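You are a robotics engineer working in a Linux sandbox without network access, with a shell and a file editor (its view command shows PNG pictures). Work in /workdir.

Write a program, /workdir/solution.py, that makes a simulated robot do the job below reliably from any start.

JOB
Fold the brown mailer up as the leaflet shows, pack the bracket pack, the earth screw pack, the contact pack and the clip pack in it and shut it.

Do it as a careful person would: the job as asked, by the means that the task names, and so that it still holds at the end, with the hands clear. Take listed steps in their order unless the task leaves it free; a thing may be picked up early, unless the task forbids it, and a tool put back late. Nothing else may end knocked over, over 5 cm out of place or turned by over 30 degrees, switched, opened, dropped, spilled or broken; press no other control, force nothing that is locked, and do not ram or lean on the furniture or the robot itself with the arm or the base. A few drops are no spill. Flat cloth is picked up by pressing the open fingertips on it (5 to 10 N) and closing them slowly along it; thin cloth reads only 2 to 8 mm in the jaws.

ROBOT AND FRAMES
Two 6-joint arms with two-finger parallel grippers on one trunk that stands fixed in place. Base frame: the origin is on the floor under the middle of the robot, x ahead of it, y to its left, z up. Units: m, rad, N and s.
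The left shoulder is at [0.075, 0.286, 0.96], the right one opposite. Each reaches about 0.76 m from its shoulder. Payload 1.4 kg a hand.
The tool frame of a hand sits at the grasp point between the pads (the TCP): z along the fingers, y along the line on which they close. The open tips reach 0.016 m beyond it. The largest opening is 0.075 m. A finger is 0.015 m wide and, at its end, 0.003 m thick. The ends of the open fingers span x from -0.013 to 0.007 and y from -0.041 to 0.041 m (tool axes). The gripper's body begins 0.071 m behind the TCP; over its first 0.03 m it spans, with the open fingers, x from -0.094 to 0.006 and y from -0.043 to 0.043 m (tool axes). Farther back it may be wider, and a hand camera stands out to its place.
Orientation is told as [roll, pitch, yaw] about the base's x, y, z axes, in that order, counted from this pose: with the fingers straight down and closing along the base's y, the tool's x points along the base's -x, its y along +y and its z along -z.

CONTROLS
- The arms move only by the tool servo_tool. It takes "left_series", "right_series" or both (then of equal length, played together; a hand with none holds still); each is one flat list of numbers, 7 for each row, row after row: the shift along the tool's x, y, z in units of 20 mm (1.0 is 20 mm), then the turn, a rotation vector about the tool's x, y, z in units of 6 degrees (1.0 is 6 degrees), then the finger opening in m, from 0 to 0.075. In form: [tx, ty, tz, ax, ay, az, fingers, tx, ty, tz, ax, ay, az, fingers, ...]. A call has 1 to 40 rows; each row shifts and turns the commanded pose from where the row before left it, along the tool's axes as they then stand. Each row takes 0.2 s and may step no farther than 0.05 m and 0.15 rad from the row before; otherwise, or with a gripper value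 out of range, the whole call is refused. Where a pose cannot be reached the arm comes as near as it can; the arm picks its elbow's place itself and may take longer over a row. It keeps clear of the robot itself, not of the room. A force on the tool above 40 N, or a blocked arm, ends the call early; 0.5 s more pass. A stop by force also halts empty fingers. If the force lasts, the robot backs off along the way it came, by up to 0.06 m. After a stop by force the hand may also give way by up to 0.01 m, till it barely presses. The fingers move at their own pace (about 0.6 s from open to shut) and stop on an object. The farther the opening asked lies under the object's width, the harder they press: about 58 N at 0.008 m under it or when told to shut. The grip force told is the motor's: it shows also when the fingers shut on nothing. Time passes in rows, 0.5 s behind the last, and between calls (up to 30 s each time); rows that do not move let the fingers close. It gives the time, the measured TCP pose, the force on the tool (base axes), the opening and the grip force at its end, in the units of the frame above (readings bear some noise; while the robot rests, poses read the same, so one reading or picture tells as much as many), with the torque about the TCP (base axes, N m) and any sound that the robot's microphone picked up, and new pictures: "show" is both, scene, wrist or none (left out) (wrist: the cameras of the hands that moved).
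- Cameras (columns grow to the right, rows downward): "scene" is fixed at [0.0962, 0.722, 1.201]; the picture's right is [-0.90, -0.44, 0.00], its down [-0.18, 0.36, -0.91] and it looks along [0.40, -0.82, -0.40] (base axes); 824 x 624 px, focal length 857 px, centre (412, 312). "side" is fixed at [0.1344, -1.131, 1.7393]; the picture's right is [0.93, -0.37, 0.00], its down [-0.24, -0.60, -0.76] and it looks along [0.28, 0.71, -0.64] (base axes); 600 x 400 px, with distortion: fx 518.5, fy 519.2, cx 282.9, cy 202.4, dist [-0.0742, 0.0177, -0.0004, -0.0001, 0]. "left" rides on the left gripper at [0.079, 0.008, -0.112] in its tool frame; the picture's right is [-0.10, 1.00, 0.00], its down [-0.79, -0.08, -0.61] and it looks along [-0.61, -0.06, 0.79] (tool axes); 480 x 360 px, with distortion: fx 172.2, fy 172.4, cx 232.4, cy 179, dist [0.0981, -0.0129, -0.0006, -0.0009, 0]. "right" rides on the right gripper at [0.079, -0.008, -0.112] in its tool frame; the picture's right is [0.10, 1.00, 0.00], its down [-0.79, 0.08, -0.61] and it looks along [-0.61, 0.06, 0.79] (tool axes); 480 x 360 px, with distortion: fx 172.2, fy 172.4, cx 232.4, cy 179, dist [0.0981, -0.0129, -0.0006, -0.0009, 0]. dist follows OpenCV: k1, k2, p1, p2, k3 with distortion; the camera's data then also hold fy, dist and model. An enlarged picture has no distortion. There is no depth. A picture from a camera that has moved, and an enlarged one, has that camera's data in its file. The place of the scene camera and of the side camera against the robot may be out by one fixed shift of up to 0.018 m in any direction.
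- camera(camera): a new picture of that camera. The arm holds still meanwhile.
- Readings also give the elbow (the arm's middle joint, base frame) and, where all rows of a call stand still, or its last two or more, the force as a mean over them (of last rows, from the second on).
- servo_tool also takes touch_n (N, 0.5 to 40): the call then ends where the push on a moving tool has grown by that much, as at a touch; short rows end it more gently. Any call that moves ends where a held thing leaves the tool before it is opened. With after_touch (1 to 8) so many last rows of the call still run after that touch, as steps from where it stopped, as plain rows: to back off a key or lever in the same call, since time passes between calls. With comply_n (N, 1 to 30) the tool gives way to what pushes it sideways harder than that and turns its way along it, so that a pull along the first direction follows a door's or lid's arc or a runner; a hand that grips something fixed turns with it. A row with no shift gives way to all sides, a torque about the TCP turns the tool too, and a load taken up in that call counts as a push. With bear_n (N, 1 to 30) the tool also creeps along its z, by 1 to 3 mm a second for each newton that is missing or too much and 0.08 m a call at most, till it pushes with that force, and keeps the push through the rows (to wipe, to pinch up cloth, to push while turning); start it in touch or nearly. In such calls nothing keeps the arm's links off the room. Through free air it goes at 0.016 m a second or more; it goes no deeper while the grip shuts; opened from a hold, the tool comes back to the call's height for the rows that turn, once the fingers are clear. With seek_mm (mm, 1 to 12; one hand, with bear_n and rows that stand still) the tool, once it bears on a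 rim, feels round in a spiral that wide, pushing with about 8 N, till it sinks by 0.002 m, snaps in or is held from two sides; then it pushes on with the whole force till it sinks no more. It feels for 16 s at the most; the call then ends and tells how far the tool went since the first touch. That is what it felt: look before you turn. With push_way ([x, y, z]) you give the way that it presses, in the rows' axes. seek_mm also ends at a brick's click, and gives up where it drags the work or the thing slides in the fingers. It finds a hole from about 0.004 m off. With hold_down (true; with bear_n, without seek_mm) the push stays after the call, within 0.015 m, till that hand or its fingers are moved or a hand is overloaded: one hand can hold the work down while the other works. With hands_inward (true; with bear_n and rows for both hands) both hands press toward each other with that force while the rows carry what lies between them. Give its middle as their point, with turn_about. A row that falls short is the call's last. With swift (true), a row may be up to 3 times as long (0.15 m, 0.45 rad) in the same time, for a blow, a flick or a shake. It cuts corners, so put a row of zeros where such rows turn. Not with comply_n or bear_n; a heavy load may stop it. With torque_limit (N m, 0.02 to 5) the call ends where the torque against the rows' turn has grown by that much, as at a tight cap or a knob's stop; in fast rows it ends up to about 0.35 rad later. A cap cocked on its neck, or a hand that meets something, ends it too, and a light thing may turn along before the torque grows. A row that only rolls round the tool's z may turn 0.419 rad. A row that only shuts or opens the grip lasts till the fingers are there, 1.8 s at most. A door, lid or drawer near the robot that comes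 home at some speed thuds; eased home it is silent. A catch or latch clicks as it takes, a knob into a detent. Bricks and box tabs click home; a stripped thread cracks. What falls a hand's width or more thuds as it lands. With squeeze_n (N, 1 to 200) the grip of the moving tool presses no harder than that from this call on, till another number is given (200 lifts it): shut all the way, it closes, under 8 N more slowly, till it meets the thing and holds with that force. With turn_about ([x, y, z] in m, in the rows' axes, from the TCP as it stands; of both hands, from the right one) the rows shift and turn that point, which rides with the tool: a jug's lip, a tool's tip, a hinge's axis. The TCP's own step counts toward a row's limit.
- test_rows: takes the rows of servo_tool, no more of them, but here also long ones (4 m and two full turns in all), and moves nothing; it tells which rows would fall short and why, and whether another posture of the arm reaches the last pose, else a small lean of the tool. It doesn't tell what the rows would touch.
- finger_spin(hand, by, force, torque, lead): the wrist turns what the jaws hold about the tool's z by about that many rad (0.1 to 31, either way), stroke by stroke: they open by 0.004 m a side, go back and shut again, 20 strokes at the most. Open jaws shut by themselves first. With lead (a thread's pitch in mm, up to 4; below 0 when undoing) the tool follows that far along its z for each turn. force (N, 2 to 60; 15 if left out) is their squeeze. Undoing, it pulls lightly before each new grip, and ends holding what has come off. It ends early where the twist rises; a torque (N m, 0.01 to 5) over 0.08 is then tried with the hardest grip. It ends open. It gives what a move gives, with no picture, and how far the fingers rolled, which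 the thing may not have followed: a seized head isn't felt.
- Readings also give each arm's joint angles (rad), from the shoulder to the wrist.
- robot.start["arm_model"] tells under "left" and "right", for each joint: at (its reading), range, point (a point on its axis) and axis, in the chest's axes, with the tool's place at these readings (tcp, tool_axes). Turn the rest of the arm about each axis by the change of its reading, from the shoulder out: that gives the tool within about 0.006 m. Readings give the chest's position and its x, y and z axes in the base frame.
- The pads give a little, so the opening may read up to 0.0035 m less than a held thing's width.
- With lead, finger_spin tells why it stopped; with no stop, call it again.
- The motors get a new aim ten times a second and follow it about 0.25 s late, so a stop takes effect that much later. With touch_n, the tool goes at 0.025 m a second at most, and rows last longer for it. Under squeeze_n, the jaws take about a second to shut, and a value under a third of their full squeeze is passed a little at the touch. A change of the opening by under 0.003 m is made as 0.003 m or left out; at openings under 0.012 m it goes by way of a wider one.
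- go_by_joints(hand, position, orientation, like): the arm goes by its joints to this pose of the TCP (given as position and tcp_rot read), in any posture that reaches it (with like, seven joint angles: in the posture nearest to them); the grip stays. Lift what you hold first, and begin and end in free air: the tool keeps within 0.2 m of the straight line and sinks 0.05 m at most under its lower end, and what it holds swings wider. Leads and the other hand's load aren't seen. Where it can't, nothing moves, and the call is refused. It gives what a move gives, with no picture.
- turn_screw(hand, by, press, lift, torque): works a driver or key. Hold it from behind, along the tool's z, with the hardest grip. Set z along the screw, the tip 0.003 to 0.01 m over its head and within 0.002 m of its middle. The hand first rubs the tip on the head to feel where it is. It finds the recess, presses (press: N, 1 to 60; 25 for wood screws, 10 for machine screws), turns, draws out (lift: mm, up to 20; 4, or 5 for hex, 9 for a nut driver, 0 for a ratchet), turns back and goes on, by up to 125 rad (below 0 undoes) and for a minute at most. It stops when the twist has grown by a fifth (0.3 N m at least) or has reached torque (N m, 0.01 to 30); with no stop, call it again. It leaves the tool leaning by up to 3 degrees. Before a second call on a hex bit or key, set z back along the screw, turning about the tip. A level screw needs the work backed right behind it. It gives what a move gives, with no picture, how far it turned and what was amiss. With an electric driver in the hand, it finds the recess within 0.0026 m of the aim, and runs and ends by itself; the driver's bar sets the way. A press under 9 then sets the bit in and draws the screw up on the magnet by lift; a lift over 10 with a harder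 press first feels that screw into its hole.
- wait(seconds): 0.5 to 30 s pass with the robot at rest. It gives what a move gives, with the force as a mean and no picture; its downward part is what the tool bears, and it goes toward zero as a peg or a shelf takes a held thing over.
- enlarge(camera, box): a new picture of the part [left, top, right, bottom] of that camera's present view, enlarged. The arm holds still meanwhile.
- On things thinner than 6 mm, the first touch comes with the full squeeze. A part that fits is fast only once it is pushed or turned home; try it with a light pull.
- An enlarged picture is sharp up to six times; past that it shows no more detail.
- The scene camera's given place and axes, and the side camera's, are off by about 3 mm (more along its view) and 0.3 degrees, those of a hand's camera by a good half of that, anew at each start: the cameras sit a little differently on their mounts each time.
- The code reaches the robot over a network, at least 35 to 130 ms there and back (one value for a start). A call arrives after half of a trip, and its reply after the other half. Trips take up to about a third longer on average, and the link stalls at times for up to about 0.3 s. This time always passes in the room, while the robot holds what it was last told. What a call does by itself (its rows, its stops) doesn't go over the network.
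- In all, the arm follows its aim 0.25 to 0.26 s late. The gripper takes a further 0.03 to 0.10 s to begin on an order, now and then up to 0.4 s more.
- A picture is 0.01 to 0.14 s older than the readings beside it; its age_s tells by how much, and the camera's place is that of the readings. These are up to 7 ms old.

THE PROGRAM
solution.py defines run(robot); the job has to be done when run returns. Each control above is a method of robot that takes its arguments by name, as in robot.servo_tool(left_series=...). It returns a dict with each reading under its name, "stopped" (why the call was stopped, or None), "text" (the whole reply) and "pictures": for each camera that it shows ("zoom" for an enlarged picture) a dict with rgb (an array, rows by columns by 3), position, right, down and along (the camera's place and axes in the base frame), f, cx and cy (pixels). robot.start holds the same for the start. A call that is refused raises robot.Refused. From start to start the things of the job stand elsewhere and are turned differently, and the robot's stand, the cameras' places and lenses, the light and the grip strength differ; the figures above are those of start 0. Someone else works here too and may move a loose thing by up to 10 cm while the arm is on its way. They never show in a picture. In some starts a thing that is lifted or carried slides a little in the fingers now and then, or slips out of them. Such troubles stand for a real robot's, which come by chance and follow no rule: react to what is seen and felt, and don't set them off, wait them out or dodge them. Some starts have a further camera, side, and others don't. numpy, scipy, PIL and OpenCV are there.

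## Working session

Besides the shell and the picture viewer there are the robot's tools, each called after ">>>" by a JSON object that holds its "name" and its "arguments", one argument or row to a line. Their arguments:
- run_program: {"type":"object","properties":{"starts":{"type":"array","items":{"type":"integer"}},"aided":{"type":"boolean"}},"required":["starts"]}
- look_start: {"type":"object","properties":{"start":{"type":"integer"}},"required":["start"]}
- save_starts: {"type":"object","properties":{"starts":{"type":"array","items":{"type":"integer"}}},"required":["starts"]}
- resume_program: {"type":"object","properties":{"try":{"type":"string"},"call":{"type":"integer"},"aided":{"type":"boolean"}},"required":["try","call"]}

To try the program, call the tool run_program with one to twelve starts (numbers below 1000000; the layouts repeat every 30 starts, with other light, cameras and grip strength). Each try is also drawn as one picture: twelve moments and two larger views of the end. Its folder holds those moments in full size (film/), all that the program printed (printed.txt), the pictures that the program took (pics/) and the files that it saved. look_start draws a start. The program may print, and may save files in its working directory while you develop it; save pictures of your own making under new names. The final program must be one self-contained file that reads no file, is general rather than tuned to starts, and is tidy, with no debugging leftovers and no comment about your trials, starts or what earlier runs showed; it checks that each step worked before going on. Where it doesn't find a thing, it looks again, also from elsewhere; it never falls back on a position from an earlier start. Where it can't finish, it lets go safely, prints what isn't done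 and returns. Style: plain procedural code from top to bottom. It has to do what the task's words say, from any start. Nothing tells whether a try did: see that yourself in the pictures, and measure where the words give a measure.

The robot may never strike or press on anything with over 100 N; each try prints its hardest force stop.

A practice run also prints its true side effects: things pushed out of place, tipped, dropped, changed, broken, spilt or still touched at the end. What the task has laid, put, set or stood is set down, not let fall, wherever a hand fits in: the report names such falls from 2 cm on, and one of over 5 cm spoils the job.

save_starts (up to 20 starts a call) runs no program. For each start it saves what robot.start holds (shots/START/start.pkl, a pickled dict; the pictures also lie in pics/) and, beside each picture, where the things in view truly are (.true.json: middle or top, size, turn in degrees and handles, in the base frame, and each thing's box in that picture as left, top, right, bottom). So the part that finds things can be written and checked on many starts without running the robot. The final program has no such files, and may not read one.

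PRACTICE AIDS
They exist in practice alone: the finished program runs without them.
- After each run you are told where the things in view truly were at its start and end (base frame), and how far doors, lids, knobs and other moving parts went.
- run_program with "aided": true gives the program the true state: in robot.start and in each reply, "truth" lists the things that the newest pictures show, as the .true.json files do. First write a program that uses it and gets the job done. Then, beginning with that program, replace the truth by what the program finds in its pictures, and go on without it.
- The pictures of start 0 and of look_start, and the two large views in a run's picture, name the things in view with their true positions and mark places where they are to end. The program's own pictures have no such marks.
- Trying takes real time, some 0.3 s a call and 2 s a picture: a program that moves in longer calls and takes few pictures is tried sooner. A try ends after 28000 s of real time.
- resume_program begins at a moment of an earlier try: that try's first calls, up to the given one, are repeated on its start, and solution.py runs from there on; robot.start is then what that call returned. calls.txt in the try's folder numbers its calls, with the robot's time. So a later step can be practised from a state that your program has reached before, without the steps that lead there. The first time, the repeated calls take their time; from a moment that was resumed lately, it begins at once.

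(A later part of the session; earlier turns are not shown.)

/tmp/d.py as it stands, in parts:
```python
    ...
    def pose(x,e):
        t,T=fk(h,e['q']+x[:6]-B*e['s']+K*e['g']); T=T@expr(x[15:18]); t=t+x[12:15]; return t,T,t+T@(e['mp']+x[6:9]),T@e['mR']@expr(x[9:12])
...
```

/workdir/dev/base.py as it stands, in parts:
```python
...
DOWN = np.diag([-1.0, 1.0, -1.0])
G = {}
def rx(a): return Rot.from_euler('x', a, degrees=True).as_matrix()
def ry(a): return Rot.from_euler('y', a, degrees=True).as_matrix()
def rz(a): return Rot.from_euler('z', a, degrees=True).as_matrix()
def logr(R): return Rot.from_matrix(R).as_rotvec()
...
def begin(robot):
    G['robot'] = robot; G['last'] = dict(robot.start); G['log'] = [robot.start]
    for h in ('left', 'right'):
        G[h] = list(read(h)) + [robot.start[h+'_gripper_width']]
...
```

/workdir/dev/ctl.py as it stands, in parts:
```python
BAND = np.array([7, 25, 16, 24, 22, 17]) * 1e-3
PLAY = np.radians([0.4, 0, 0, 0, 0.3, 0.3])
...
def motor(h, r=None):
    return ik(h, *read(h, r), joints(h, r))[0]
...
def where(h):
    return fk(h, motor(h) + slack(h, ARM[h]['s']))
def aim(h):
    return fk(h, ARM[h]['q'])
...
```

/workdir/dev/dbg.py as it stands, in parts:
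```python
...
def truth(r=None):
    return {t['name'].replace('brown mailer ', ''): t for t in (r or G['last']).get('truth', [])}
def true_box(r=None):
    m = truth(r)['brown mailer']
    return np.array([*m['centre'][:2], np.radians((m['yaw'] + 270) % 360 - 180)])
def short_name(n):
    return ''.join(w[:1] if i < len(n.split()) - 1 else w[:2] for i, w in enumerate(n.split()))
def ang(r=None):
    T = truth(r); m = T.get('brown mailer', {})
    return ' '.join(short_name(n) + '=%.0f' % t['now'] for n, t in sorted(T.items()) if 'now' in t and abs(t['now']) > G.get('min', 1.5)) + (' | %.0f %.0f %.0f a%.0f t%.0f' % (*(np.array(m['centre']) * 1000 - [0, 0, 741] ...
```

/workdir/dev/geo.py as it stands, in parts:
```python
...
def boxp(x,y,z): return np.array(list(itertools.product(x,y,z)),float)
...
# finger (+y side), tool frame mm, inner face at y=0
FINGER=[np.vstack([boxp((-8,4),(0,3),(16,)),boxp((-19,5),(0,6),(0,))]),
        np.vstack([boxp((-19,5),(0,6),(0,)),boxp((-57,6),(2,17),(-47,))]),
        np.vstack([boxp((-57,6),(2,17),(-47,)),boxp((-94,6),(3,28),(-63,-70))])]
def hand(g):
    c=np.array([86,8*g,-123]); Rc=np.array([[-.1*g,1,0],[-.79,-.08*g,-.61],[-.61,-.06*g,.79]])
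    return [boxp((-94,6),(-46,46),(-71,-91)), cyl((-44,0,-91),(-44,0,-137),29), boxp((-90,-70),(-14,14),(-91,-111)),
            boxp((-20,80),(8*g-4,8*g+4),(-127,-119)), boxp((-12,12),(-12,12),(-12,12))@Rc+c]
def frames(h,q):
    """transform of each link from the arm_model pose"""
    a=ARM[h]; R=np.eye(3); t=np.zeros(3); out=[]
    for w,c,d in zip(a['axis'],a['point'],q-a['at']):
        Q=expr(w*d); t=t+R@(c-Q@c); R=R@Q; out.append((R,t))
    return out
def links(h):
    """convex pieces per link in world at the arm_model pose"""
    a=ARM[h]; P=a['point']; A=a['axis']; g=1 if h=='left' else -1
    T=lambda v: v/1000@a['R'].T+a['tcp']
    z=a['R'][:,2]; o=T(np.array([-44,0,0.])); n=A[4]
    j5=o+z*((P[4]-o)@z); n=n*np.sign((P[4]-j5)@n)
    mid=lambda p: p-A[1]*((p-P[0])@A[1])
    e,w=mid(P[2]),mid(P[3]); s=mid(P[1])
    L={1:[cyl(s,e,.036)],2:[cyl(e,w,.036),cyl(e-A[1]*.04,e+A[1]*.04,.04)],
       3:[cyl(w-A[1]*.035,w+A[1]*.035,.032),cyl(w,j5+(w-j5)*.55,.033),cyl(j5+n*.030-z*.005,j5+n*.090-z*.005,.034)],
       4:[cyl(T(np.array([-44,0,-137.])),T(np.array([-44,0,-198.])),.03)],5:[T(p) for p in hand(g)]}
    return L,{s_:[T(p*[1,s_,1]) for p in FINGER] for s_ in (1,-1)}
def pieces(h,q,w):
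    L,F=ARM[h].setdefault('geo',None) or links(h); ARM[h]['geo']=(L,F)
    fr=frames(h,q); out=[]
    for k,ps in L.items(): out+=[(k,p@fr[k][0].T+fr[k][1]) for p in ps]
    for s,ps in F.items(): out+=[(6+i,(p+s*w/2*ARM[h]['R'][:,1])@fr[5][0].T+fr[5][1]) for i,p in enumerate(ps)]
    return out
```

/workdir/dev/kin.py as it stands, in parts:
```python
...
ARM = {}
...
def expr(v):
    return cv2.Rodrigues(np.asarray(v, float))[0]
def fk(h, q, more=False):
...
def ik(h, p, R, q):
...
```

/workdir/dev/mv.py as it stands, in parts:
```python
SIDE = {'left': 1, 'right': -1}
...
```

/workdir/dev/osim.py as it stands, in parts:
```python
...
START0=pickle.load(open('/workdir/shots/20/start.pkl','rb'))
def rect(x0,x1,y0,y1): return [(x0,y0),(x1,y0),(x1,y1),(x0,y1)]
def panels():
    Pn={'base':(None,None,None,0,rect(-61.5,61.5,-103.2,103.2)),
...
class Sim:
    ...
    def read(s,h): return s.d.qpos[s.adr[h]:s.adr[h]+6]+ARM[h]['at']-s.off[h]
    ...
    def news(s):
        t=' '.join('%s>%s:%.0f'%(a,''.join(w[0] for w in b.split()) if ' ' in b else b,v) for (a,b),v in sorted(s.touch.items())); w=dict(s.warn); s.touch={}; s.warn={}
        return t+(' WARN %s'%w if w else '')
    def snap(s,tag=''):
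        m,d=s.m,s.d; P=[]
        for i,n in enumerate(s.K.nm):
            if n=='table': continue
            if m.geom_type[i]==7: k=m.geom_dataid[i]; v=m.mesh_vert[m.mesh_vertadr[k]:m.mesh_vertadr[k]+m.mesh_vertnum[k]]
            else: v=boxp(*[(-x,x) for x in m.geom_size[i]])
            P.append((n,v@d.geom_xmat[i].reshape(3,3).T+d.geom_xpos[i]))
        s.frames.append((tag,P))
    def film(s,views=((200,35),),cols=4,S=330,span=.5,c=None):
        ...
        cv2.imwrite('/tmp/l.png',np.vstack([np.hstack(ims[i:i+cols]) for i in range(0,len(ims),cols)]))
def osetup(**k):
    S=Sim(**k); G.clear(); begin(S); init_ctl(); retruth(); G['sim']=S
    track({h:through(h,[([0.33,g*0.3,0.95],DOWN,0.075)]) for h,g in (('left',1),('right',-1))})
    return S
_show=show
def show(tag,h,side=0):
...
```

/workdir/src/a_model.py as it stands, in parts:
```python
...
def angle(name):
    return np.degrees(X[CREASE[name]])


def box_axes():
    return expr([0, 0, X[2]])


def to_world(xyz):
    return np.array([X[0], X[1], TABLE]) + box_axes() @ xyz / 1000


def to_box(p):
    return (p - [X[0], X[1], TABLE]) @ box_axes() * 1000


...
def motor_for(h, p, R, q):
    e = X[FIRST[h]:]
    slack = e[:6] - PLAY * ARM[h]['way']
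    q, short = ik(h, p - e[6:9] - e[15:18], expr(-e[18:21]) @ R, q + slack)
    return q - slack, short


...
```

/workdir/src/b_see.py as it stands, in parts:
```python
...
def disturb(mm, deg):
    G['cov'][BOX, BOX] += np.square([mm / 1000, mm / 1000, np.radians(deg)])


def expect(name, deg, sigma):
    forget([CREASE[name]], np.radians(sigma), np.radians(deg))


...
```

View /tmp/l.png

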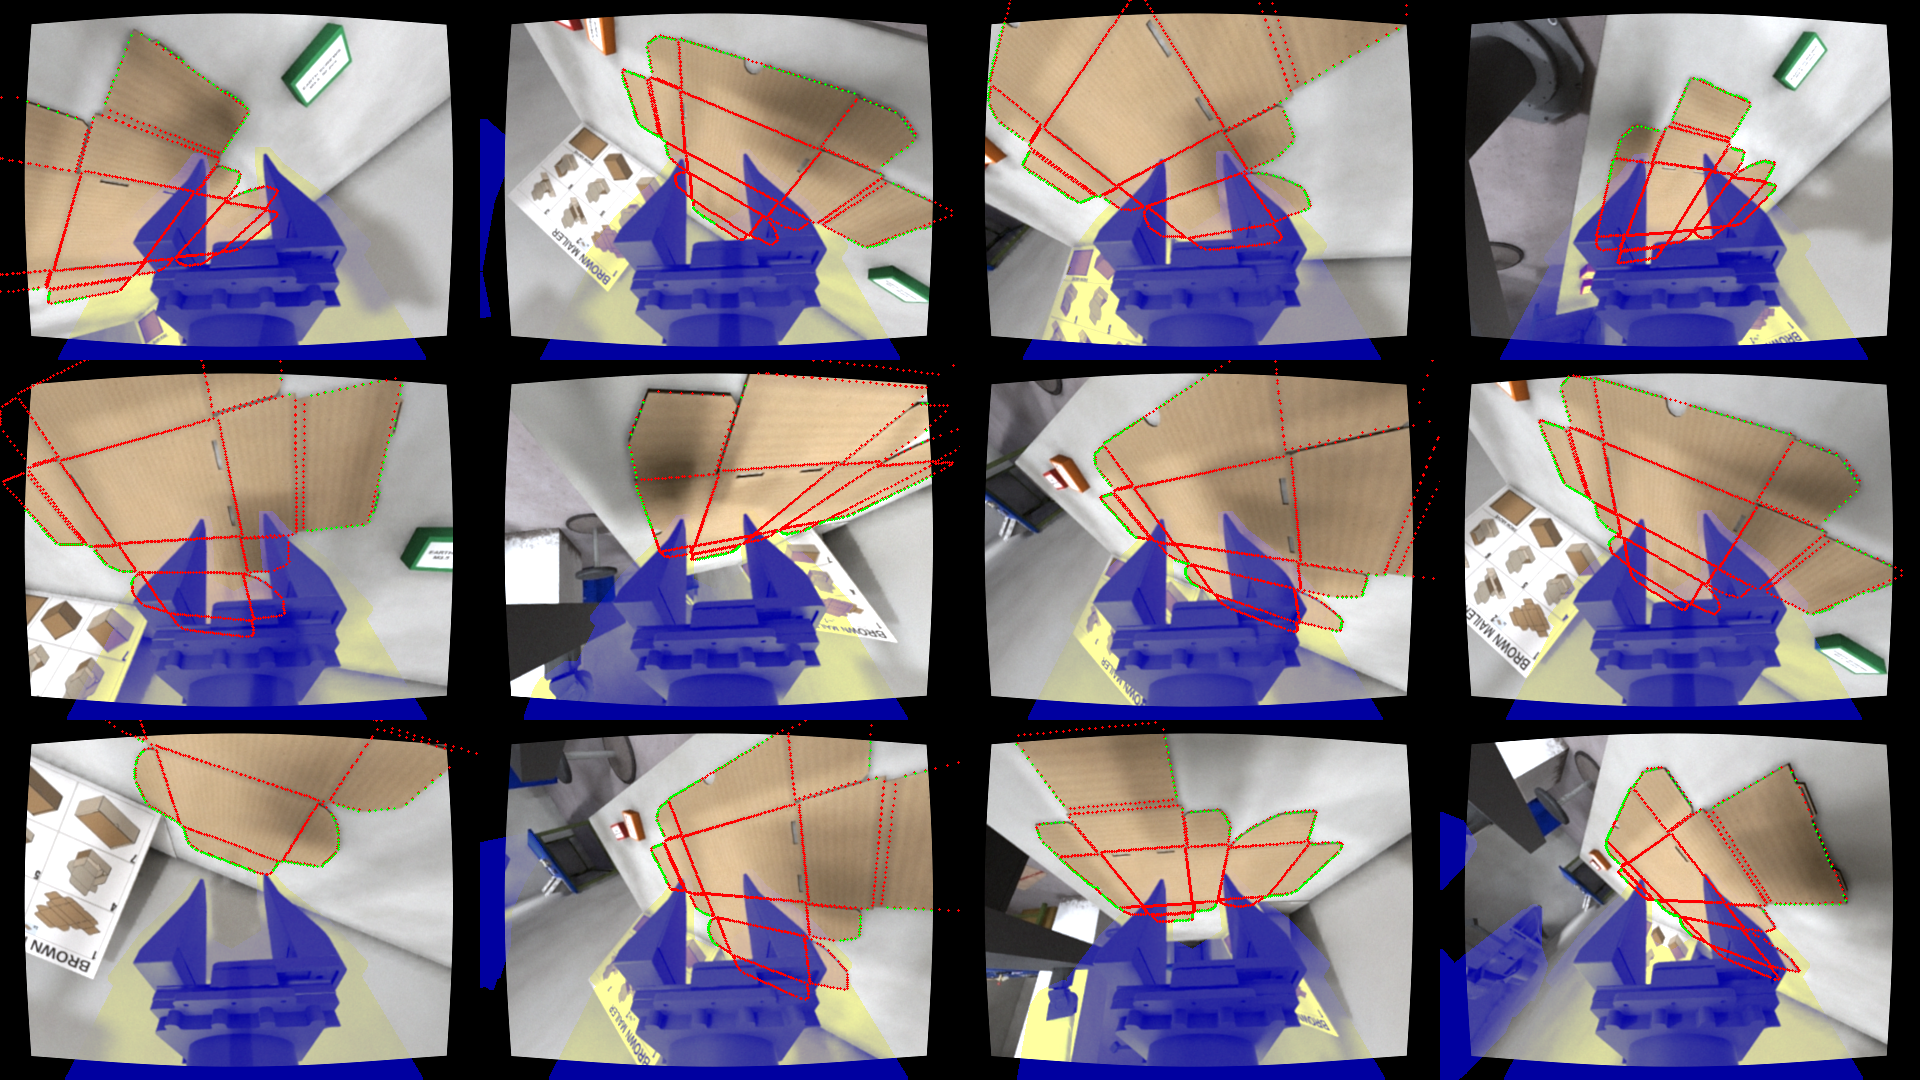

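```bash
cd /workdir/src
cat > c_move.py <<'E'


# ---------------------------------------------------------------- moving
# A waypoint is (position, rotation, opening, push). The push is a force (N, base axes) at a fingertip,
# followed by that tip's place across the tool; it is made by aiming the soft joints beyond the pose.

NO_PUSH = np.zeros(4)


def between(a, b, n):
    turn = logr(a[1].T @ b[1])
    return [(a[0] + (b[0] - a[0]) * i / n, a[1] @ expr(turn * i / n)) for i in range(1, n + 1)]


def steps_between(a, b, step, turn):
    return int(np.ceil(max(np.linalg.norm(b[0] - a[0]) / step, np.linalg.norm(logr(a[1].T @ b[1])) / turn, 1)))


def send(commands, **options):
    """Plays each hand's list of commanded (position, rotation, opening). Tells whether it ran to its end."""
    rows, poses = {h: [] for h in commands}, {h: [ARM[h]['cmd']] for h in commands}
    for i in range(max(map(len, commands.values()))):
        goal = {h: c[min(i, len(c) - 1)] for h, c in commands.items()}
        n = max(steps_between(poses[h][-1], goal[h], 0.048, 0.145) for h in commands)
        for h in commands:
            for p, R in between(poses[h][-1], goal[h], n):
                p0, R0 = poses[h][-1]
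                rows[h].append([*((p - p0) @ R0 / 0.02), *(logr(R0.T @ R) / np.radians(6)), goal[h][2]])
                poses[h].append((p, R))
    for i in range(0, len(rows[h]), 40):
        reply = call('servo_tool', **{h + '_series': np.ravel(rows[h][i:i + 40]).tolist() for h in commands}, **options)
        if reply['stopped'] or 'out of reach' in reply['text'] or 'short by' in reply['text']:
            G['stop'] = reply['text']
            for h in commands:
                a = ARM[h]
                a.update(q=motor(h), load=np.zeros(6), push=NO_PUSH)
                a['cmd'] = fk(h, a['q'] + LAG * a['way'])
            return False
        for h in commands:
            ARM[h]['cmd'] = poses[h][i:i + 41][-1]
    return True


def command(h):
    """The pose to ask for, so that the arm gets to its aim against its friction and pushes as wanted."""
    a = ARM[h]
    _, R, J, _ = fk(h, a['q'], True)
    force = a['push'][:3]
    torque = J.T @ np.r_[force, np.cross(R @ (-0.002, a['push'][3], 0.016), force)]
    return (*fk(h, a['q'] + LAG * a['way'] + a['bias'] + a['load'] + torque / STIFFNESS), a['w'])


def plan(h, waypoints, step, turn, unload=False):
    a = ARM[h]
    path, last = [], (*aim(h), a['w'], a['push'])
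    for b in waypoints:
        n = max(steps_between(last, b, step, turn), int(np.ceil(np.linalg.norm(b[3] - last[3]) / 4)))
        path += [(p, R, b[2], last[3] + (b[3] - last[3]) * (i + 1) / n) for i, (p, R) in enumerate(between(last, b, n))]
        last = b
    commands, load = [], a['load']
    for i, (p, R, w, push) in enumerate(path):
        q, short = motor_for(h, p, R, a['q'])
        G['short'] = max(G.get('short', 0), short)
        a.update(way=np.clip(a['way'] + (q - a['q']) / 0.003, -1, 1), q=q, w=w, push=push)
        if unload:
            a['load'] = load * (1 - (i + 1) / len(path))
        commands.append(command(h))
    return commands


def go(h, *waypoints, step=0.03, turn=0.13, unload=False, still=0, **options):
    commands = plan(h, waypoints, step, turn, unload)
    return send({h: commands + commands[-1:] * still}, **options)


def go_both(waypoints, step=0.03, turn=0.13, **options):
    return send({h: plan(h, w, step, turn) for h, w in waypoints.items()}, **options)


def settle(h, tolerance=0.0012):
    """Trims the command until the tool rests at its aim."""
    a = ARM[h]
    for _ in range(4):
        if np.linalg.norm(where(h)[0] - aim(h)[0]) < tolerance:
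            break
        error = a['q'] - motor(h)
        off = np.abs(error) > 0.002
        behind = error * a['way'] > 0
        a['bias'] += off * error * np.where(behind, 0.7 * (np.abs(a['way']) > 0.9), 0.4)
        a['way'] = np.where(off, np.sign(error), a['way'])
        send({h: [command(h)] * 2})


def follow(h, waypoints, limit=6, step=0.015):
    """Goes from waypoint to waypoint against a load, adding up to limit newtons to keep to them."""
    a = ARM[h]
    for waypoint in waypoints:
        if not go(h, waypoint, step=step):
            return False
        load = a['load'] + 0.8 * (a['q'] - motor(h))
        J = fk(h, a['q'], True)[2][:3]
        force = np.linalg.norm(np.linalg.solve(J / STIFFNESS @ J.T, J @ load))
        a['load'] = load * min(1, limit / (force + 1e-6))
        note('follow', h)
    return True


def lean(h, roll, pitch, yaw):
    """A tool rotation told in the box frame for the left hand; the right hand's is its mirror image."""
    return box_axes() @ rx(SIDE[h] * roll) @ ry(pitch) @ rz(SIDE[h] * yaw) @ DOWN


def tip(h, finger, w):
    return np.array([-0.002, SIDE[h] * finger * (w / 2 + 0.0015), 0.015])


def spot(h, xyz, turn, w=0.0, finger=0, push=(0, 0, 0)):
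    """The waypoint that puts a fingertip (finger 1 or -1; 0 is midway) at xyz, mirrored for the right hand."""
    mirror = np.array([1, SIDE[h], 1])
    R = turn if np.ndim(turn) == 2 else lean(h, *turn)
    t = tip(h, finger, w)
    corner = 0.004 * abs(R[2, 0]) + 0.0015 * abs(R[2, 1])
    return to_world(mirror * xyz) + (0, 0, corner) - R @ t, R, w, np.r_[box_axes() @ (mirror * push), t[1]]


def tip_place(h, finger=0):
    p, R = where(h)
    return to_box(p + R @ tip(h, finger, G['last'][h + '_gripper_width'])) * (1, SIDE[h], 1)


def press(h, xy, turn, w=0.0, force=22, above=80):
    """Holds the card down on the table."""
    go(h, spot(h, (*xy, above), turn, w), spot(h, (*xy, 12), turn, w))
    settle(h, 0.002)
    go(h, spot(h, (*xy, 1), turn, w), step=0.004)
    ARM[h]['q'] = motor(h)
    go(h, (*aim(h), w, np.array([0, 0, -force, 0])))


def let_go(h, back=0.06, up=0.0):
    (p, R), w = aim(h), ARM[h]['w']
    go(h, (p, R, w, NO_PUSH), (p + (0, 0, 0.012), R, w, NO_PUSH), (p - back * R[:, 2] + (0, 0, 0.012 + up), R, w, NO_PUSH))


def parked(h):
    return np.array([0.3, SIDE[h] * 0.36, 0.98]), DOWN, OPEN, NO_PUSH
E
cat >> /workdir/dev/dbg.py <<'E'
def note(tag, h=None, finger=0):
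    if h is None: print(tag, ang()); return
    print(tag, h[0], tip_place(h, finger).round(1), 'e', ((where(h)[0] - aim(h)[0]) @ box_axes() * 1000).round().astype(int), 'w%.1f' % (1000 * G['last'][h + '_gripper_width']), ang(), extra())
    if 'sim' in G: G['sim'].snap(tag)
def extra():
    s = ''
    if G.get('short', 0) > 1e-3: s += ' SHORT %.0f' % (G['short'] * 1000)
    if G.get('stop'): s += ' STOP ' + G['stop'][:200].replace('\n', ' ')
    if G.get('sound'): s += ' SOUND ' + G['sound']
    G['short'] = 0; G['stop'] = G['sound'] = None
    return s + (' :: ' + G['sim'].news() if 'sim' in G else '')
_call = call
def call(name, **k):
    r = _call(name, **k); G['n'] = G.get('n', 0) + 1
    for l in r['text'].split('\n'):
        if 'sound' in l.lower() or 'click' in l.lower() or 'thud' in l.lower(): G['sound'] = (G.get('sound') or '') + l[:120]
    for t in r.get('truth', []): G.setdefault('T', {})[t['name'].replace('brown mailer ', '')] = t
    return r
_look = look
def look(h, *a, **k):
    if 'sim' in G:
        X[:3] = true_box()
        for n, t in truth().items():
            if n in CREASE: X[CREASE[n]] = np.radians(t['now'])
        return True
    p0 = to_box(where(h)[0]); before = copy.deepcopy((X, G['cov'], ARM))
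    ok = _look(h, *a, **k); T = truth()
    G.setdefault('shots', []).append((h, before, {k: v for k, v in G['last'].items() if k != 'arm_model'}, G['n']))
    print(' look#%d' % (len(G['shots']) - 1), h[0], ok, '%.2f' % G['share'], 'moved', (to_box(where(h)[0]) - p0).round(1), ' '.join('%s=%.0f/%s' % (short_name(n), angle(n), '%.0f' % T[n]['now'] if n in T else '?') for n in CREASE if abs(angle(n)) > 2 or abs(T.get(n, {}).get('now', 0)) > 2))
    return ok
SKIP = ('robot', 'last', 'marks', 'sim', 'shots')
def mark(name):
    if 'sim' in G: return
    G.setdefault('marks', {})[name] = copy.deepcopy((G['n'], X, ARM, {k: v for k, v in G.items() if k not in SKIP}))
    pickle.dump(G['marks'], open('marks.pkl', 'wb')); print('MARK', name, G['n'])
def restore(robot):
    import base64
    n, x, arm, g = pickle.loads(base64.b64decode(STATE))
    G.update(g, robot=robot, last=dict(robot.start)); ARM.update(arm); X[:] = x
def dump():
    if 'sim' not in G: pickle.dump(G.get('shots', []), open('shots.pkl', 'wb'))
def now(name): return G['T'][name]['now']
def aided_setup(robot):
    begin(robot); X[:3] = true_box(robot.start); G['n'] = 0
    go_both({h: [parked(h)] for h in HANDS})
    for h in ('right', 'left'):
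        for xyz, turn in (((-20, 60, 130), (0, -10, -30)), ((0, 150, 100), (-25, 0, 0)), ((-40, 30, 90), (-10, 15, -80)), ((100, 60, 100), (0, -35, -10))):
            go(h, spot(h, xyz, turn, OPEN), still=1); look(h)
        go(h, parked(h))
E
cd /workdir/dev
mkdir -p old; mv base.py kin.py vis0.py ctl.py mv.py e?.py e1?.py rect.py old/; cp osim.py geo.py lib.py mk.py old/
cat > lib.py <<'E'
import sys,glob
for f in sorted(glob.glob('/workdir/src/[a-y]_*.py'))+['/workdir/dev/dbg.py','/workdir/dev/geo.py']: exec(compile(open(f).read(),f,'exec'))
E
sed -i 's/def frames(/def link_frames(/; s/fr=frames(/fr=link_frames(/; s/FINGER/GFINGER/g; s/^def hand(g)/def hand_parts(g)/; s/in hand(g)/in hand_parts(g)/' geo.py
python - <<'E'
s=open('/workdir/dev/osim.py').read()
s=s.replace('PANELS','OPANELS').replace("def rect(x0,x1,y0,y1): return [(x0,y0),(x1,y0),(x1,y1),(x0,y1)]\n","KP=STIFFNESS; BAND=LAG\n")
s=s[:s.index('def osetup')]+'''def osetup(**k):
    S=Sim(**k); G.clear(); begin(S); G['sim']=S; PLAY[:]=0
    go_both({h:[parked(h)] for h in HANDS}); look('left')
    return S
'''
open('/workdir/dev/osim.py','w').write(s)
s=open('/workdir/dev/geo.py').read()
s=s.replace("boxp((-8,4),(0,3),(16,)),boxp((-19,5),(0,6),(0,))]),\n        np.vstack([boxp((-19,5),(0,6),(0,))","boxp((-5,4),(0,3),(15,)),boxp((-8,4),(0,3.5),(12,)),boxp((-18,5),(0,6),(0,))]),\n        np.vstack([boxp((-18,5),(0,6),(0,))")
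open('/workdir/dev/geo.py','w').write(s)
E
cat > mk.py <<'E'
import sys,pickle,base64,glob
s=''.join(open(f).read() for f in sorted(glob.glob('/workdir/src/[a-y]_*.py'))+['/workdir/dev/dbg.py','/workdir/dev/'+sys.argv[1]+'.py'])
if len(sys.argv)>2:
    d=(glob.glob('/workdir/runs/%03d_*'%int(sys.argv[2])) if sys.argv[2].isdigit() else glob.glob('/workdir/runs/'+sys.argv[2]))[0]
    m=pickle.load(open(d+'/marks.pkl','rb'))[sys.argv[3]]
    s+='\nSTATE=%r\n'%base64.b64encode(pickle.dumps(m)); print(d,m[0])
open('/workdir/solution.py','w').write(s)
E
cat > ../src/d_fold.py <<'E'


# ---------------------------------------------------------------- folding

def pinch_fold(h, anchor, turn, outer, stages, squeeze, down=24):
    """One fingertip holds the card down at anchor; the other finger, beyond the flap's edge, folds the flap over.

    Each stage is (roll of the hand towards the anchor's side, opening expected, opening asked for)."""
    upright = lean(h, *turn)
    axis = np.cross(SIDE[h] * outer * upright[:, 1], (0, 0, 1))
    axis /= np.linalg.norm(axis)

    def rolled(deg, z, w, force=0, asked=None):
        p, R, _, push = spot(h, (*anchor, z), expr(axis * np.radians(deg)) @ upright, w, -outer, (0, 0, -force))
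        return p, R, w if asked is None else asked, push

    first = stages[0][0]
    go(h, rolled(first, 80, OPEN), rolled(first, 22, OPEN), still=1)
    look(h)
    go(h, rolled(first, 11, OPEN), step=0.006)
    settle(h)
    note('above', h, -outer)
    go(h, rolled(first, 3, OPEN), step=0.003)
    p, R, w, push = rolled(first, 3, OPEN, 16)
    go(h, (p, R, w, push * (1, 1, 1, 0.5 if first < 0 else 1)))
    note('down', h, -outer)
    for i, (deg, w, asked) in enumerate(stages):
        if i == 0:
            p, R, _, push = rolled(deg, 3, w, 16)
            go(h, (p, R, asked, push * (1, 1, 1, 0.5 if first < 0 else 1)), still=4, squeeze_n=squeeze)
        else:
            go(h, rolled(deg, 3, w, down, asked), turn=0.05, step=0.006)
        note(deg, h, -outer)
    return rolled
E
cat > /tmp/t.py <<'E'
exec(open('/workdir/dev/lib.py').read()); exec(open('/workdir/dev/osim.py').read())
S=osetup(box=(.39,0,0),mu=float(sys.argv[1]),folds={'front wall':float(sys.argv[2])})
h='left'; d=float(sys.argv[3])
rolled=pinch_fold(h,(-61.5+d,45),(-15,0,-90),-1,eval(sys.argv[4]),float(sys.argv[5]))
S.film(((270,5),),4,350,.35)
E
cd /workdir; python /tmp/t.py .6 50 30 "[(3,.075,.075),(20,.075,.075),(35,.065,.065),(42,.055,.055),(45,.045,.045),(45,.035,.035),(45,.027,.027),(45,.02,.02),(45,.015,.015)]" 25
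```

```text
Traceback (most recent call last):
  File "/tmp/t.py", line 2, in <module>
    S=osetup(box=(.39,0,0),mu=float(sys.argv[1]),folds={'front wall':float(sys.argv[2])})
  File "<string>", line 163, in osetup
  File "<string>", line 84, in __init__
  File "<string>", line 112, in reply
NameError: name 'Rot' is not defined
```

```bash
cd /workdir; sed -i 's/\bRot\./Rotation./g' dev/osim.py; python /tmp/t.py .6 50 30 "[(3,.075,.075),(20,.075,.075),(35,.065,.065),(42,.055,.055),(45,.045,.045),(45,.035,.035),(45,.027,.027),(45,.02,.02),(45,.015,.015)]" 25
```

```text
above l [-31.6  44.9  12.1] e [0 0 0] w75.0 fwa=50 | 390 0 0 a0 t0  :: 
down l [-32.   44.9   4.3] e [0 0 0] w74.9 fwa=50 | 390 -0 0 a0 t0  :: l.f+1.0>base:20
3 l [-31.9  44.8   4.2] e [0 0 0] w74.9 fwa=50 | 390 -0 0 a0 t0  :: l.f+1.0>base:23
20 l [-31.3  44.9   4.5] e [0 0 0] w74.5 fwa=60 | 390 -0 0 a0 t0  :: l.f+1.0>base:24 l.f-1.1>fw:1
35 l [-31.3  44.9   4.7] e [0 0 0] w64.3 fwa=83 | 390 -0 0 a0 t0  :: l.f+1.0>base:25 l.f-1.1>fw:8
42 l [-31.6  45.    4.7] e [0 0 0] w54.2 fwa=98 | 390 -0 0 a0 t0  :: l.f+1.0>base:24 l.f-1.1>fw:9
45 l [-31.6  45.    4.6] e [-27  16  17] w44.0 fwa=111 | 390 -0 0 a0 t0  SHORT 47 :: l.f+1.0>base:26 l.f-1.1>fw:8
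45 l [-31.7  45.1   4.6] e [-34  20  20] w34.0 fwa=121 | 390 -0 0 a0 t0  SHORT 59 :: l.f+1.0>base:25 l.f-1.1>fw:5
45 l [-31.7  45.1   4.6] e [-43  25  23] w25.9 fwa=128 | 390 -0 0 a0 t0  SHORT 73 :: l.f+1.0>base:26 l.f-1.1>fw:5
45 l [-31.8  45.2   4.5] e [-70  41  25] w19.1 fwa=135 | 390 -0 0 a0 t0  SHORT 112 :: l.f+1.0>base:27 l.f-1.0>fw:2 l.f-1.1>fw:3
45 l [-32.6  45.4   4.6] e [-53  30  28] w14.9 fwa=142 | 390 -0 0 a0 t0  SHORT 81 :: l.f+1.0>base:22 l.f-1.0>fw:12 l.f-1.1>fw:2
```

View /tmp/l.png

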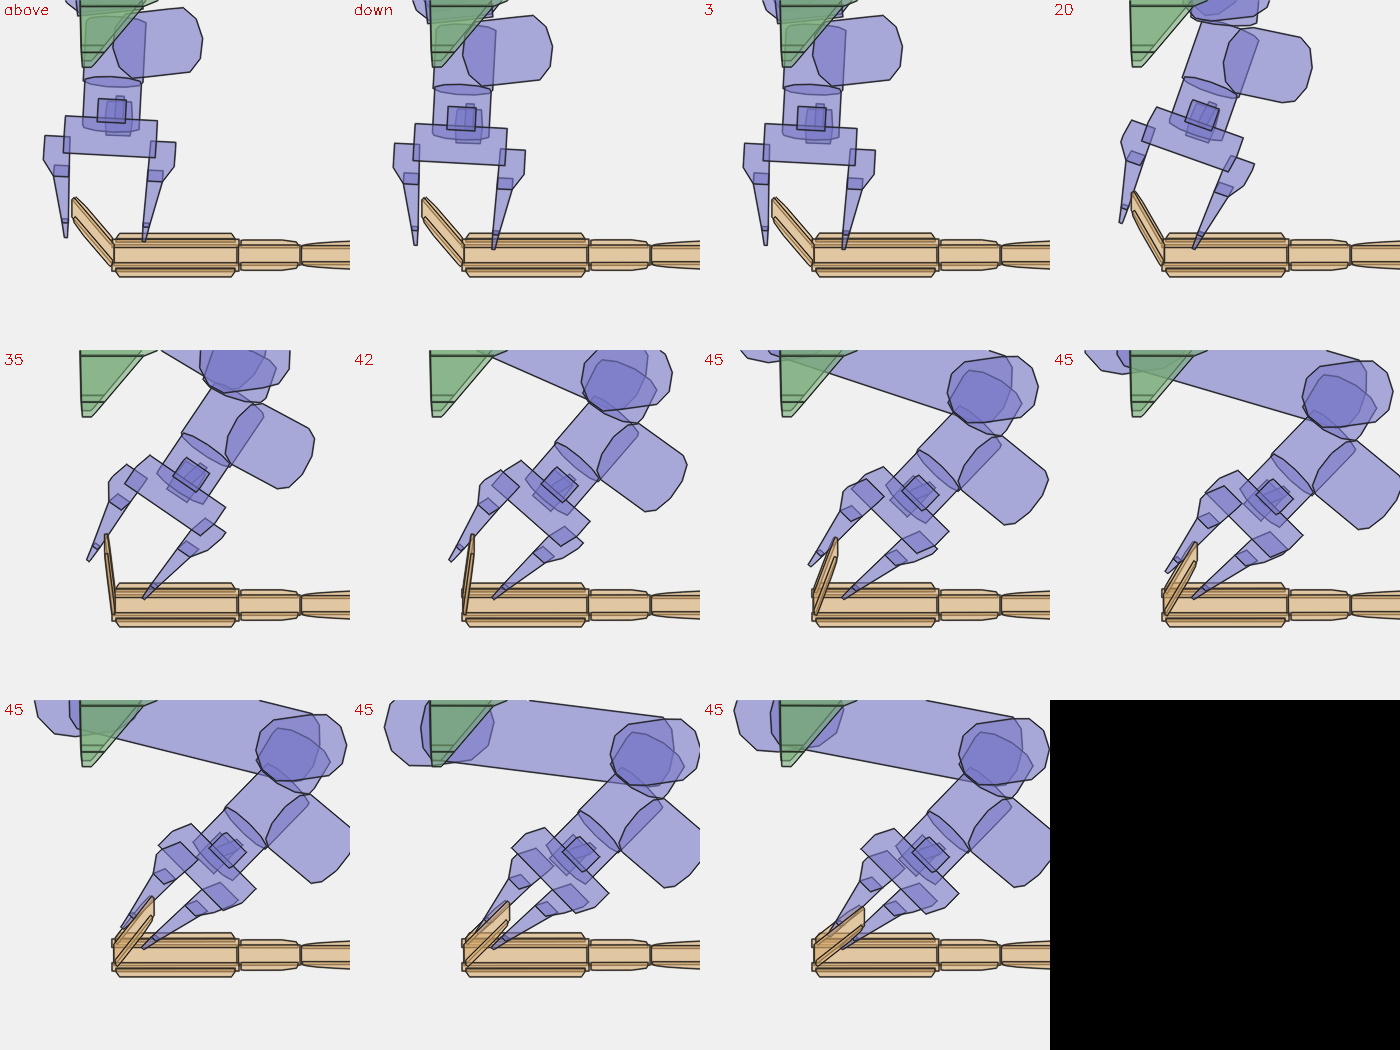

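```bash
cd /workdir; cat > /tmp/r.py <<'E'
exec(open('/workdir/dev/lib.py').read())
st=pickle.load(open('/workdir/shots/20/start.pkl','rb'))
class Rb: start=st
begin(Rb); print(ARM['left']['range'])
h='left'
for bx in (.35,.39):
  X[:3]=bx,0,0
  for y,side in ((45,-15),(75,-15),(75,0),(75,-30)):
    for d in (8,45):
      q=ARM[h]['at']; out=None
      for phi in range(0,60):
        p,R,_,_=spot(h,(-61.5+d,y,3),ry(phi)@lean(h,side,0,-90),.03,1)
        q,e=ik(h,p,R,q)
        if phi>3 and (e>1e-3 or q[2]<.4): break
        out=(phi,q.round(2))
      print(bx,y,side,d,out)
E
python /tmp/r.py
```

```text
[[-2.5831  3.0194]
 [-1.5359  2.0595]
 [ 0.0349  3.0543]
 [-1.5359  1.5359]
 [ 0.0349  3.1067]
 [-2.0595  2.0595]]
0.35 45 -15 8 (51, array([ 0.59,  1.23,  1.07,  1.52,  0.89, -1.1 ]))
0.35 45 -15 45 (45, array([ 0.56,  1.25,  0.93,  1.53,  0.95, -1.09]))
0.35 75 -15 8 (52, array([ 0.53,  1.19,  1.16,  1.51,  0.92, -1.17]))
0.35 75 -15 45 (46, array([ 0.5 ,  1.21,  1.04,  1.52,  0.97, -1.15]))
0.35 75 0 8 (45, array([ 0.65,  1.19,  1.1 ,  1.52,  1.13, -1.08]))
0.35 75 0 45 (39, array([ 0.62,  1.21,  0.98,  1.53,  1.2 , -1.06]))
0.35 75 -30 8 (59, array([ 0.42,  1.22,  1.23,  1.51,  0.71, -1.24]))
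0.35 75 -30 45 (53, array([ 0.4 ,  1.23,  1.1 ,  1.52,  0.75, -1.22]))
0.39 45 -15 8 (44, array([ 0.56,  1.24,  0.94,  1.51,  0.96, -1.08]))
0.39 45 -15 45 (38, array([ 0.54,  1.29,  0.79,  1.52,  1.01, -1.07]))
0.39 75 -15 8 (46, array([ 0.5 ,  1.22,  1.01,  1.53,  0.98, -1.16]))
0.39 75 -15 45 (39, array([ 0.48,  1.23,  0.91,  1.51,  1.03, -1.14]))
0.39 75 0 8 (38, array([ 0.62,  1.2 ,  0.99,  1.51,  1.21, -1.06]))
0.39 75 0 45 (32, array([ 0.59,  1.24,  0.86,  1.51,  1.27, -1.05]))
0.39 75 -30 8 (53, array([ 0.4 ,  1.25,  1.07,  1.53,  0.76, -1.23]))
0.39 75 -30 45 (46, array([ 0.38,  1.26,  0.96,  1.51,  0.8 , -1.21]))
```

```bash
cd /workdir; cat > src/d_fold.py <<'E'


# ---------------------------------------------------------------- folding

def opening(h):
    return min(OPEN, G['last'][h + '_gripper_width'])


def pinch_fold(h, flap, crease, outward, turn, outer, most, length=63.0):
    """One fingertip holds the card down inside a crease while the other finger, beyond the flap's edge, folds it over.

    crease is a point on the crease and outward the way in which the flat flap points; the hand rolls by most degrees."""
    start = angle(flap)
    gap = min(45, 71 - length * np.cos(np.radians(start)) - 1.5 * np.sin(np.radians(start)))
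    first = np.interp(start, (0, 10, 40), (-3, -1, 3))

    def rolled(deg, z, w, force=0, asked=None):
        axis = np.cross(box_axes() @ (outward[0], SIDE[h] * outward[1], 0), (0, 0, 1))
        anchor = np.subtract(crease, np.multiply(outward, gap + 1.5))
        p, R, _, push = spot(h, (*anchor, z), expr(axis * np.radians(deg)) @ lean(h, *turn), w, -outer, (0, 0, -force))
        return p, R, w if asked is None else asked, push * (1, 1, 1, 0.5 if deg < -2 else 1)

    height = length * np.sin(np.radians(start))
    go(h, rolled(first, height + 60, OPEN), rolled(first, height + 18, OPEN), still=1)
    look(h)
    go(h, rolled(first, height + 10, OPEN), step=0.006)
    settle(h)
    note('above', h, -outer)
    go(h, rolled(first, 9, OPEN), step=0.008) if height > 5 else None
    go(h, rolled(first, 3, OPEN), step=0.003)
    go(h, rolled(first, 3, OPEN, 16))
    note('down', h, -outer)
    squeeze = 16 if start < 8 else 11
    go(h, rolled(first, 3, 0.073, 20, 0.058), still=4, squeeze_n=squeeze)
    note('squeeze', h, -outer)
    deg = first
    for _ in range(20):
        w, was = opening(h), deg
        deg = min(most, deg + 9)
        go(h, rolled(deg, 3, max(0, w - 0.002), 24, max(0, w - 0.008)), turn=0.05, step=0.006)
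        note('%.0f' % deg, h, -outer)
        if was == most and (opening(h) > w - 0.0025 or opening(h) < 0.008):
            break
    call('wait', seconds=G.get('dwell', 1))
    w = opening(h)
    go(h, *[rolled(most, 3, v, 20) for v in np.linspace(w, OPEN, 2 + int((OPEN - w) / 0.008))[1:]], squeeze_n=200)
    note('open', h, -outer)
    go(h, rolled(most * 0.6, 3, OPEN, 14))
    note('back', h, -outer)
    p, R, _, _ = rolled(most * 0.6, 3, OPEN)
    go(h, (p, R, OPEN, NO_PUSH), (p - 0.08 * R[:, 2], R, OPEN, NO_PUSH), rolled(5, 90, OPEN), still=1)
    note('done', h, -outer)
E
cat > dev/e13.py <<'E'
def run(robot):
    aided_setup(robot); mark('cal'); G['min']=0.9
    h='left'
    for i in range(6):
        pinch_fold(h,'front wall',(-61.5,65),(-1,0),(-22,0,-90),-1,40 if angle('front wall')>40 else 44)
        expect('front wall',now('front wall'),3); disturb(3,1); look(h); mark('f%d'%i); dump()
E
cat > /tmp/t.py <<'E'
exec(open('/workdir/dev/lib.py').read()); exec(open('/workdir/dev/osim.py').read())
S=osetup(box=(.39,0,0),mu=float(sys.argv[1]),folds={'front wall':float(sys.argv[2])})
h='left'; _n=note
def note(tag,*a):
    if tag in ('done',) or tag.isdigit() and int(tag)>=40: _n(tag,*a)
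for i in range(5):
    pinch_fold(h,'front wall',(-61.5,65),(-1,0),(-22,0,-90),-1,40 if angle('front wall')>40 else 44); look(h)
E
python /tmp/t.py .6 15; cd dev; python mk.py e13
```

```text
44 l [-59.1  65.2   5.4] e [-8  0  1] w57.4 fwa=64 | 390 -0 0 a0 t0  :: l.f+1.0>base:27 l.f+1.0>fw:17 l.f-1.0>fw:11 l.f-1.1>fw:9
44 l [-59.1  65.2   5.4] e [-8  0  1] w57.4 fwa=64 | 390 -0 0 a0 t0  :: l.f+1.0>base:2 l.f+1.0>fw:12 l.f-1.0>fw:11 l.f-1.1>fw:9
done l [-50.4  65.   91.6] e [0 0 0] w75.0 fwa=30 | 392 0 0 a-0 t0  :: l.f+1.0>base:26 l.f+1.0>fw:32 l.f-1.0>fw:27 l.f-1.1>fw:24
44 l [-50.8  65.8   5.2] e [-4  1 -2] w16.0 fwa=123 | 392 0 0 a-0 t0  :: l.f+1.0>base:26 l.f-1.1>fw:15
44 l [-50.9  66.    5.2] e [-4  1 -2] w7.3 fwa=131 | 392 0 0 a-0 t0  :: l.f+1.0>base:21 l.f-1.1>fw:4
done l [-44.2  65.   91.6] e [0 0 0] w75.0 fwa=67 | 392 0 0 a-0 t0  :: l.f+1.0>base:26 l.f-1.0>fw:5 l.f-1.1>fw:5
40 l [-24.5  67.    5.3] e [-7  2 -2] w17.4 fwa=143 lfea=-2 rfea=-2 | 395 1 0 a-0 t0  :: l.f+1.0>base:27 l.f-1.0>fw:13 l.f-1.1>fw:3
40 l [-30.3  67.2   7.3] e [-12   2   1] w10.8 fwa=146 lfea=-3 rfea=-3 | 395 1 0 a-0 t0  :: l.f+1.0>base:13 l.f+1.1>fw:3 l.f-1.0>fw:22
40 l [-32.6  67.5   7.5] e [-17   2   3] w9.6 fwa=145 lfea=-3 rfea=-3 | 395 1 0 a-0 t0  :: l.f+1.1>fw:3 l.f-1.0>fw:22
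done l [-15.4  65.   91.6] e [0 0 0] w75.0 fwa=76 | 399 0 0 a-1 t0  :: l.f+1.0>base:23 l.f+1.1>fw:7 l.f-1.0>fw:33 l.f-1.1>fw:3
40 l [-22.9  66.4   5.3] e [-6  1 -1] w18.2 fwa=147 lfea=-4 rfea=-4 | 400 0 0 a-1 t0  SHORT 1 :: l.f+1.0>base:38 l.f-1.0>fw:16 l.f-1.1>fw:1
40 l [-29.   66.5   7.7] e [-15   3   4] w11.7 fwa=148 lfea=-5 rfea=-5 | 400 0 0 a-1 t0  SHORT 6 :: l.f+1.0>base:11 l.f+1.1>fw:3 l.f-1.0>fw:22
40 l [-30.5  66.8   7.2] e [-22   5   7] w11.2 fwa=148 lfea=-5 rfea=-5 | 400 0 0 a-1 t0  SHORT 11 :: l.f+1.1>fw:3 l.f-1.0>fw:23
done l [-15.1  65.   91.6] e [0 0 0] w75.0 fwa=77 | 404 0 0 a-1 t0  SHORT 5 :: l.f+1.0>base:26 l.f+1.1>fw:12 l.f-1.0>fw:41 l.f-1.1>fw:4
40 l [-22.7  66.2   5.3] e [-15   5   5] w18.1 fwa=147 lfea=-4 rfea=-4 | 405 0 0 a-2 t0  SHORT 17 :: l.f+1.0>base:25 l.f-1.0>fw:17 l.f-1.1>fw:1
40 l [-28.7  66.3   7.3] e [-26   8  10] w11.9 fwa=149 lfea=-6 rfea=-6 | 405 0 0 a-2 t0  SHORT 24 :: l.f+1.0>base:12 l.f+1.1>fw:3 l.f-1.0>fw:23
40 l [-30.7  66.7   6.3] e [-34  10  12] w11.6 fwa=148 lfea=-6 rfea=-6 | 405 0 0 a-2 t0  SHORT 31 :: l.f+1.1>fw:2 l.f-1.0>fw:24
done l [-15.1  65.   91.6] e [0 0 0] w75.0 fwa=77 | 408 -0 0 a-2 t0  SHORT 21 :: l.f+1.0>base:28 l.f+1.1>fw:11 l.f-1.0>fw:43 l.f-1.1>fw:3
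```

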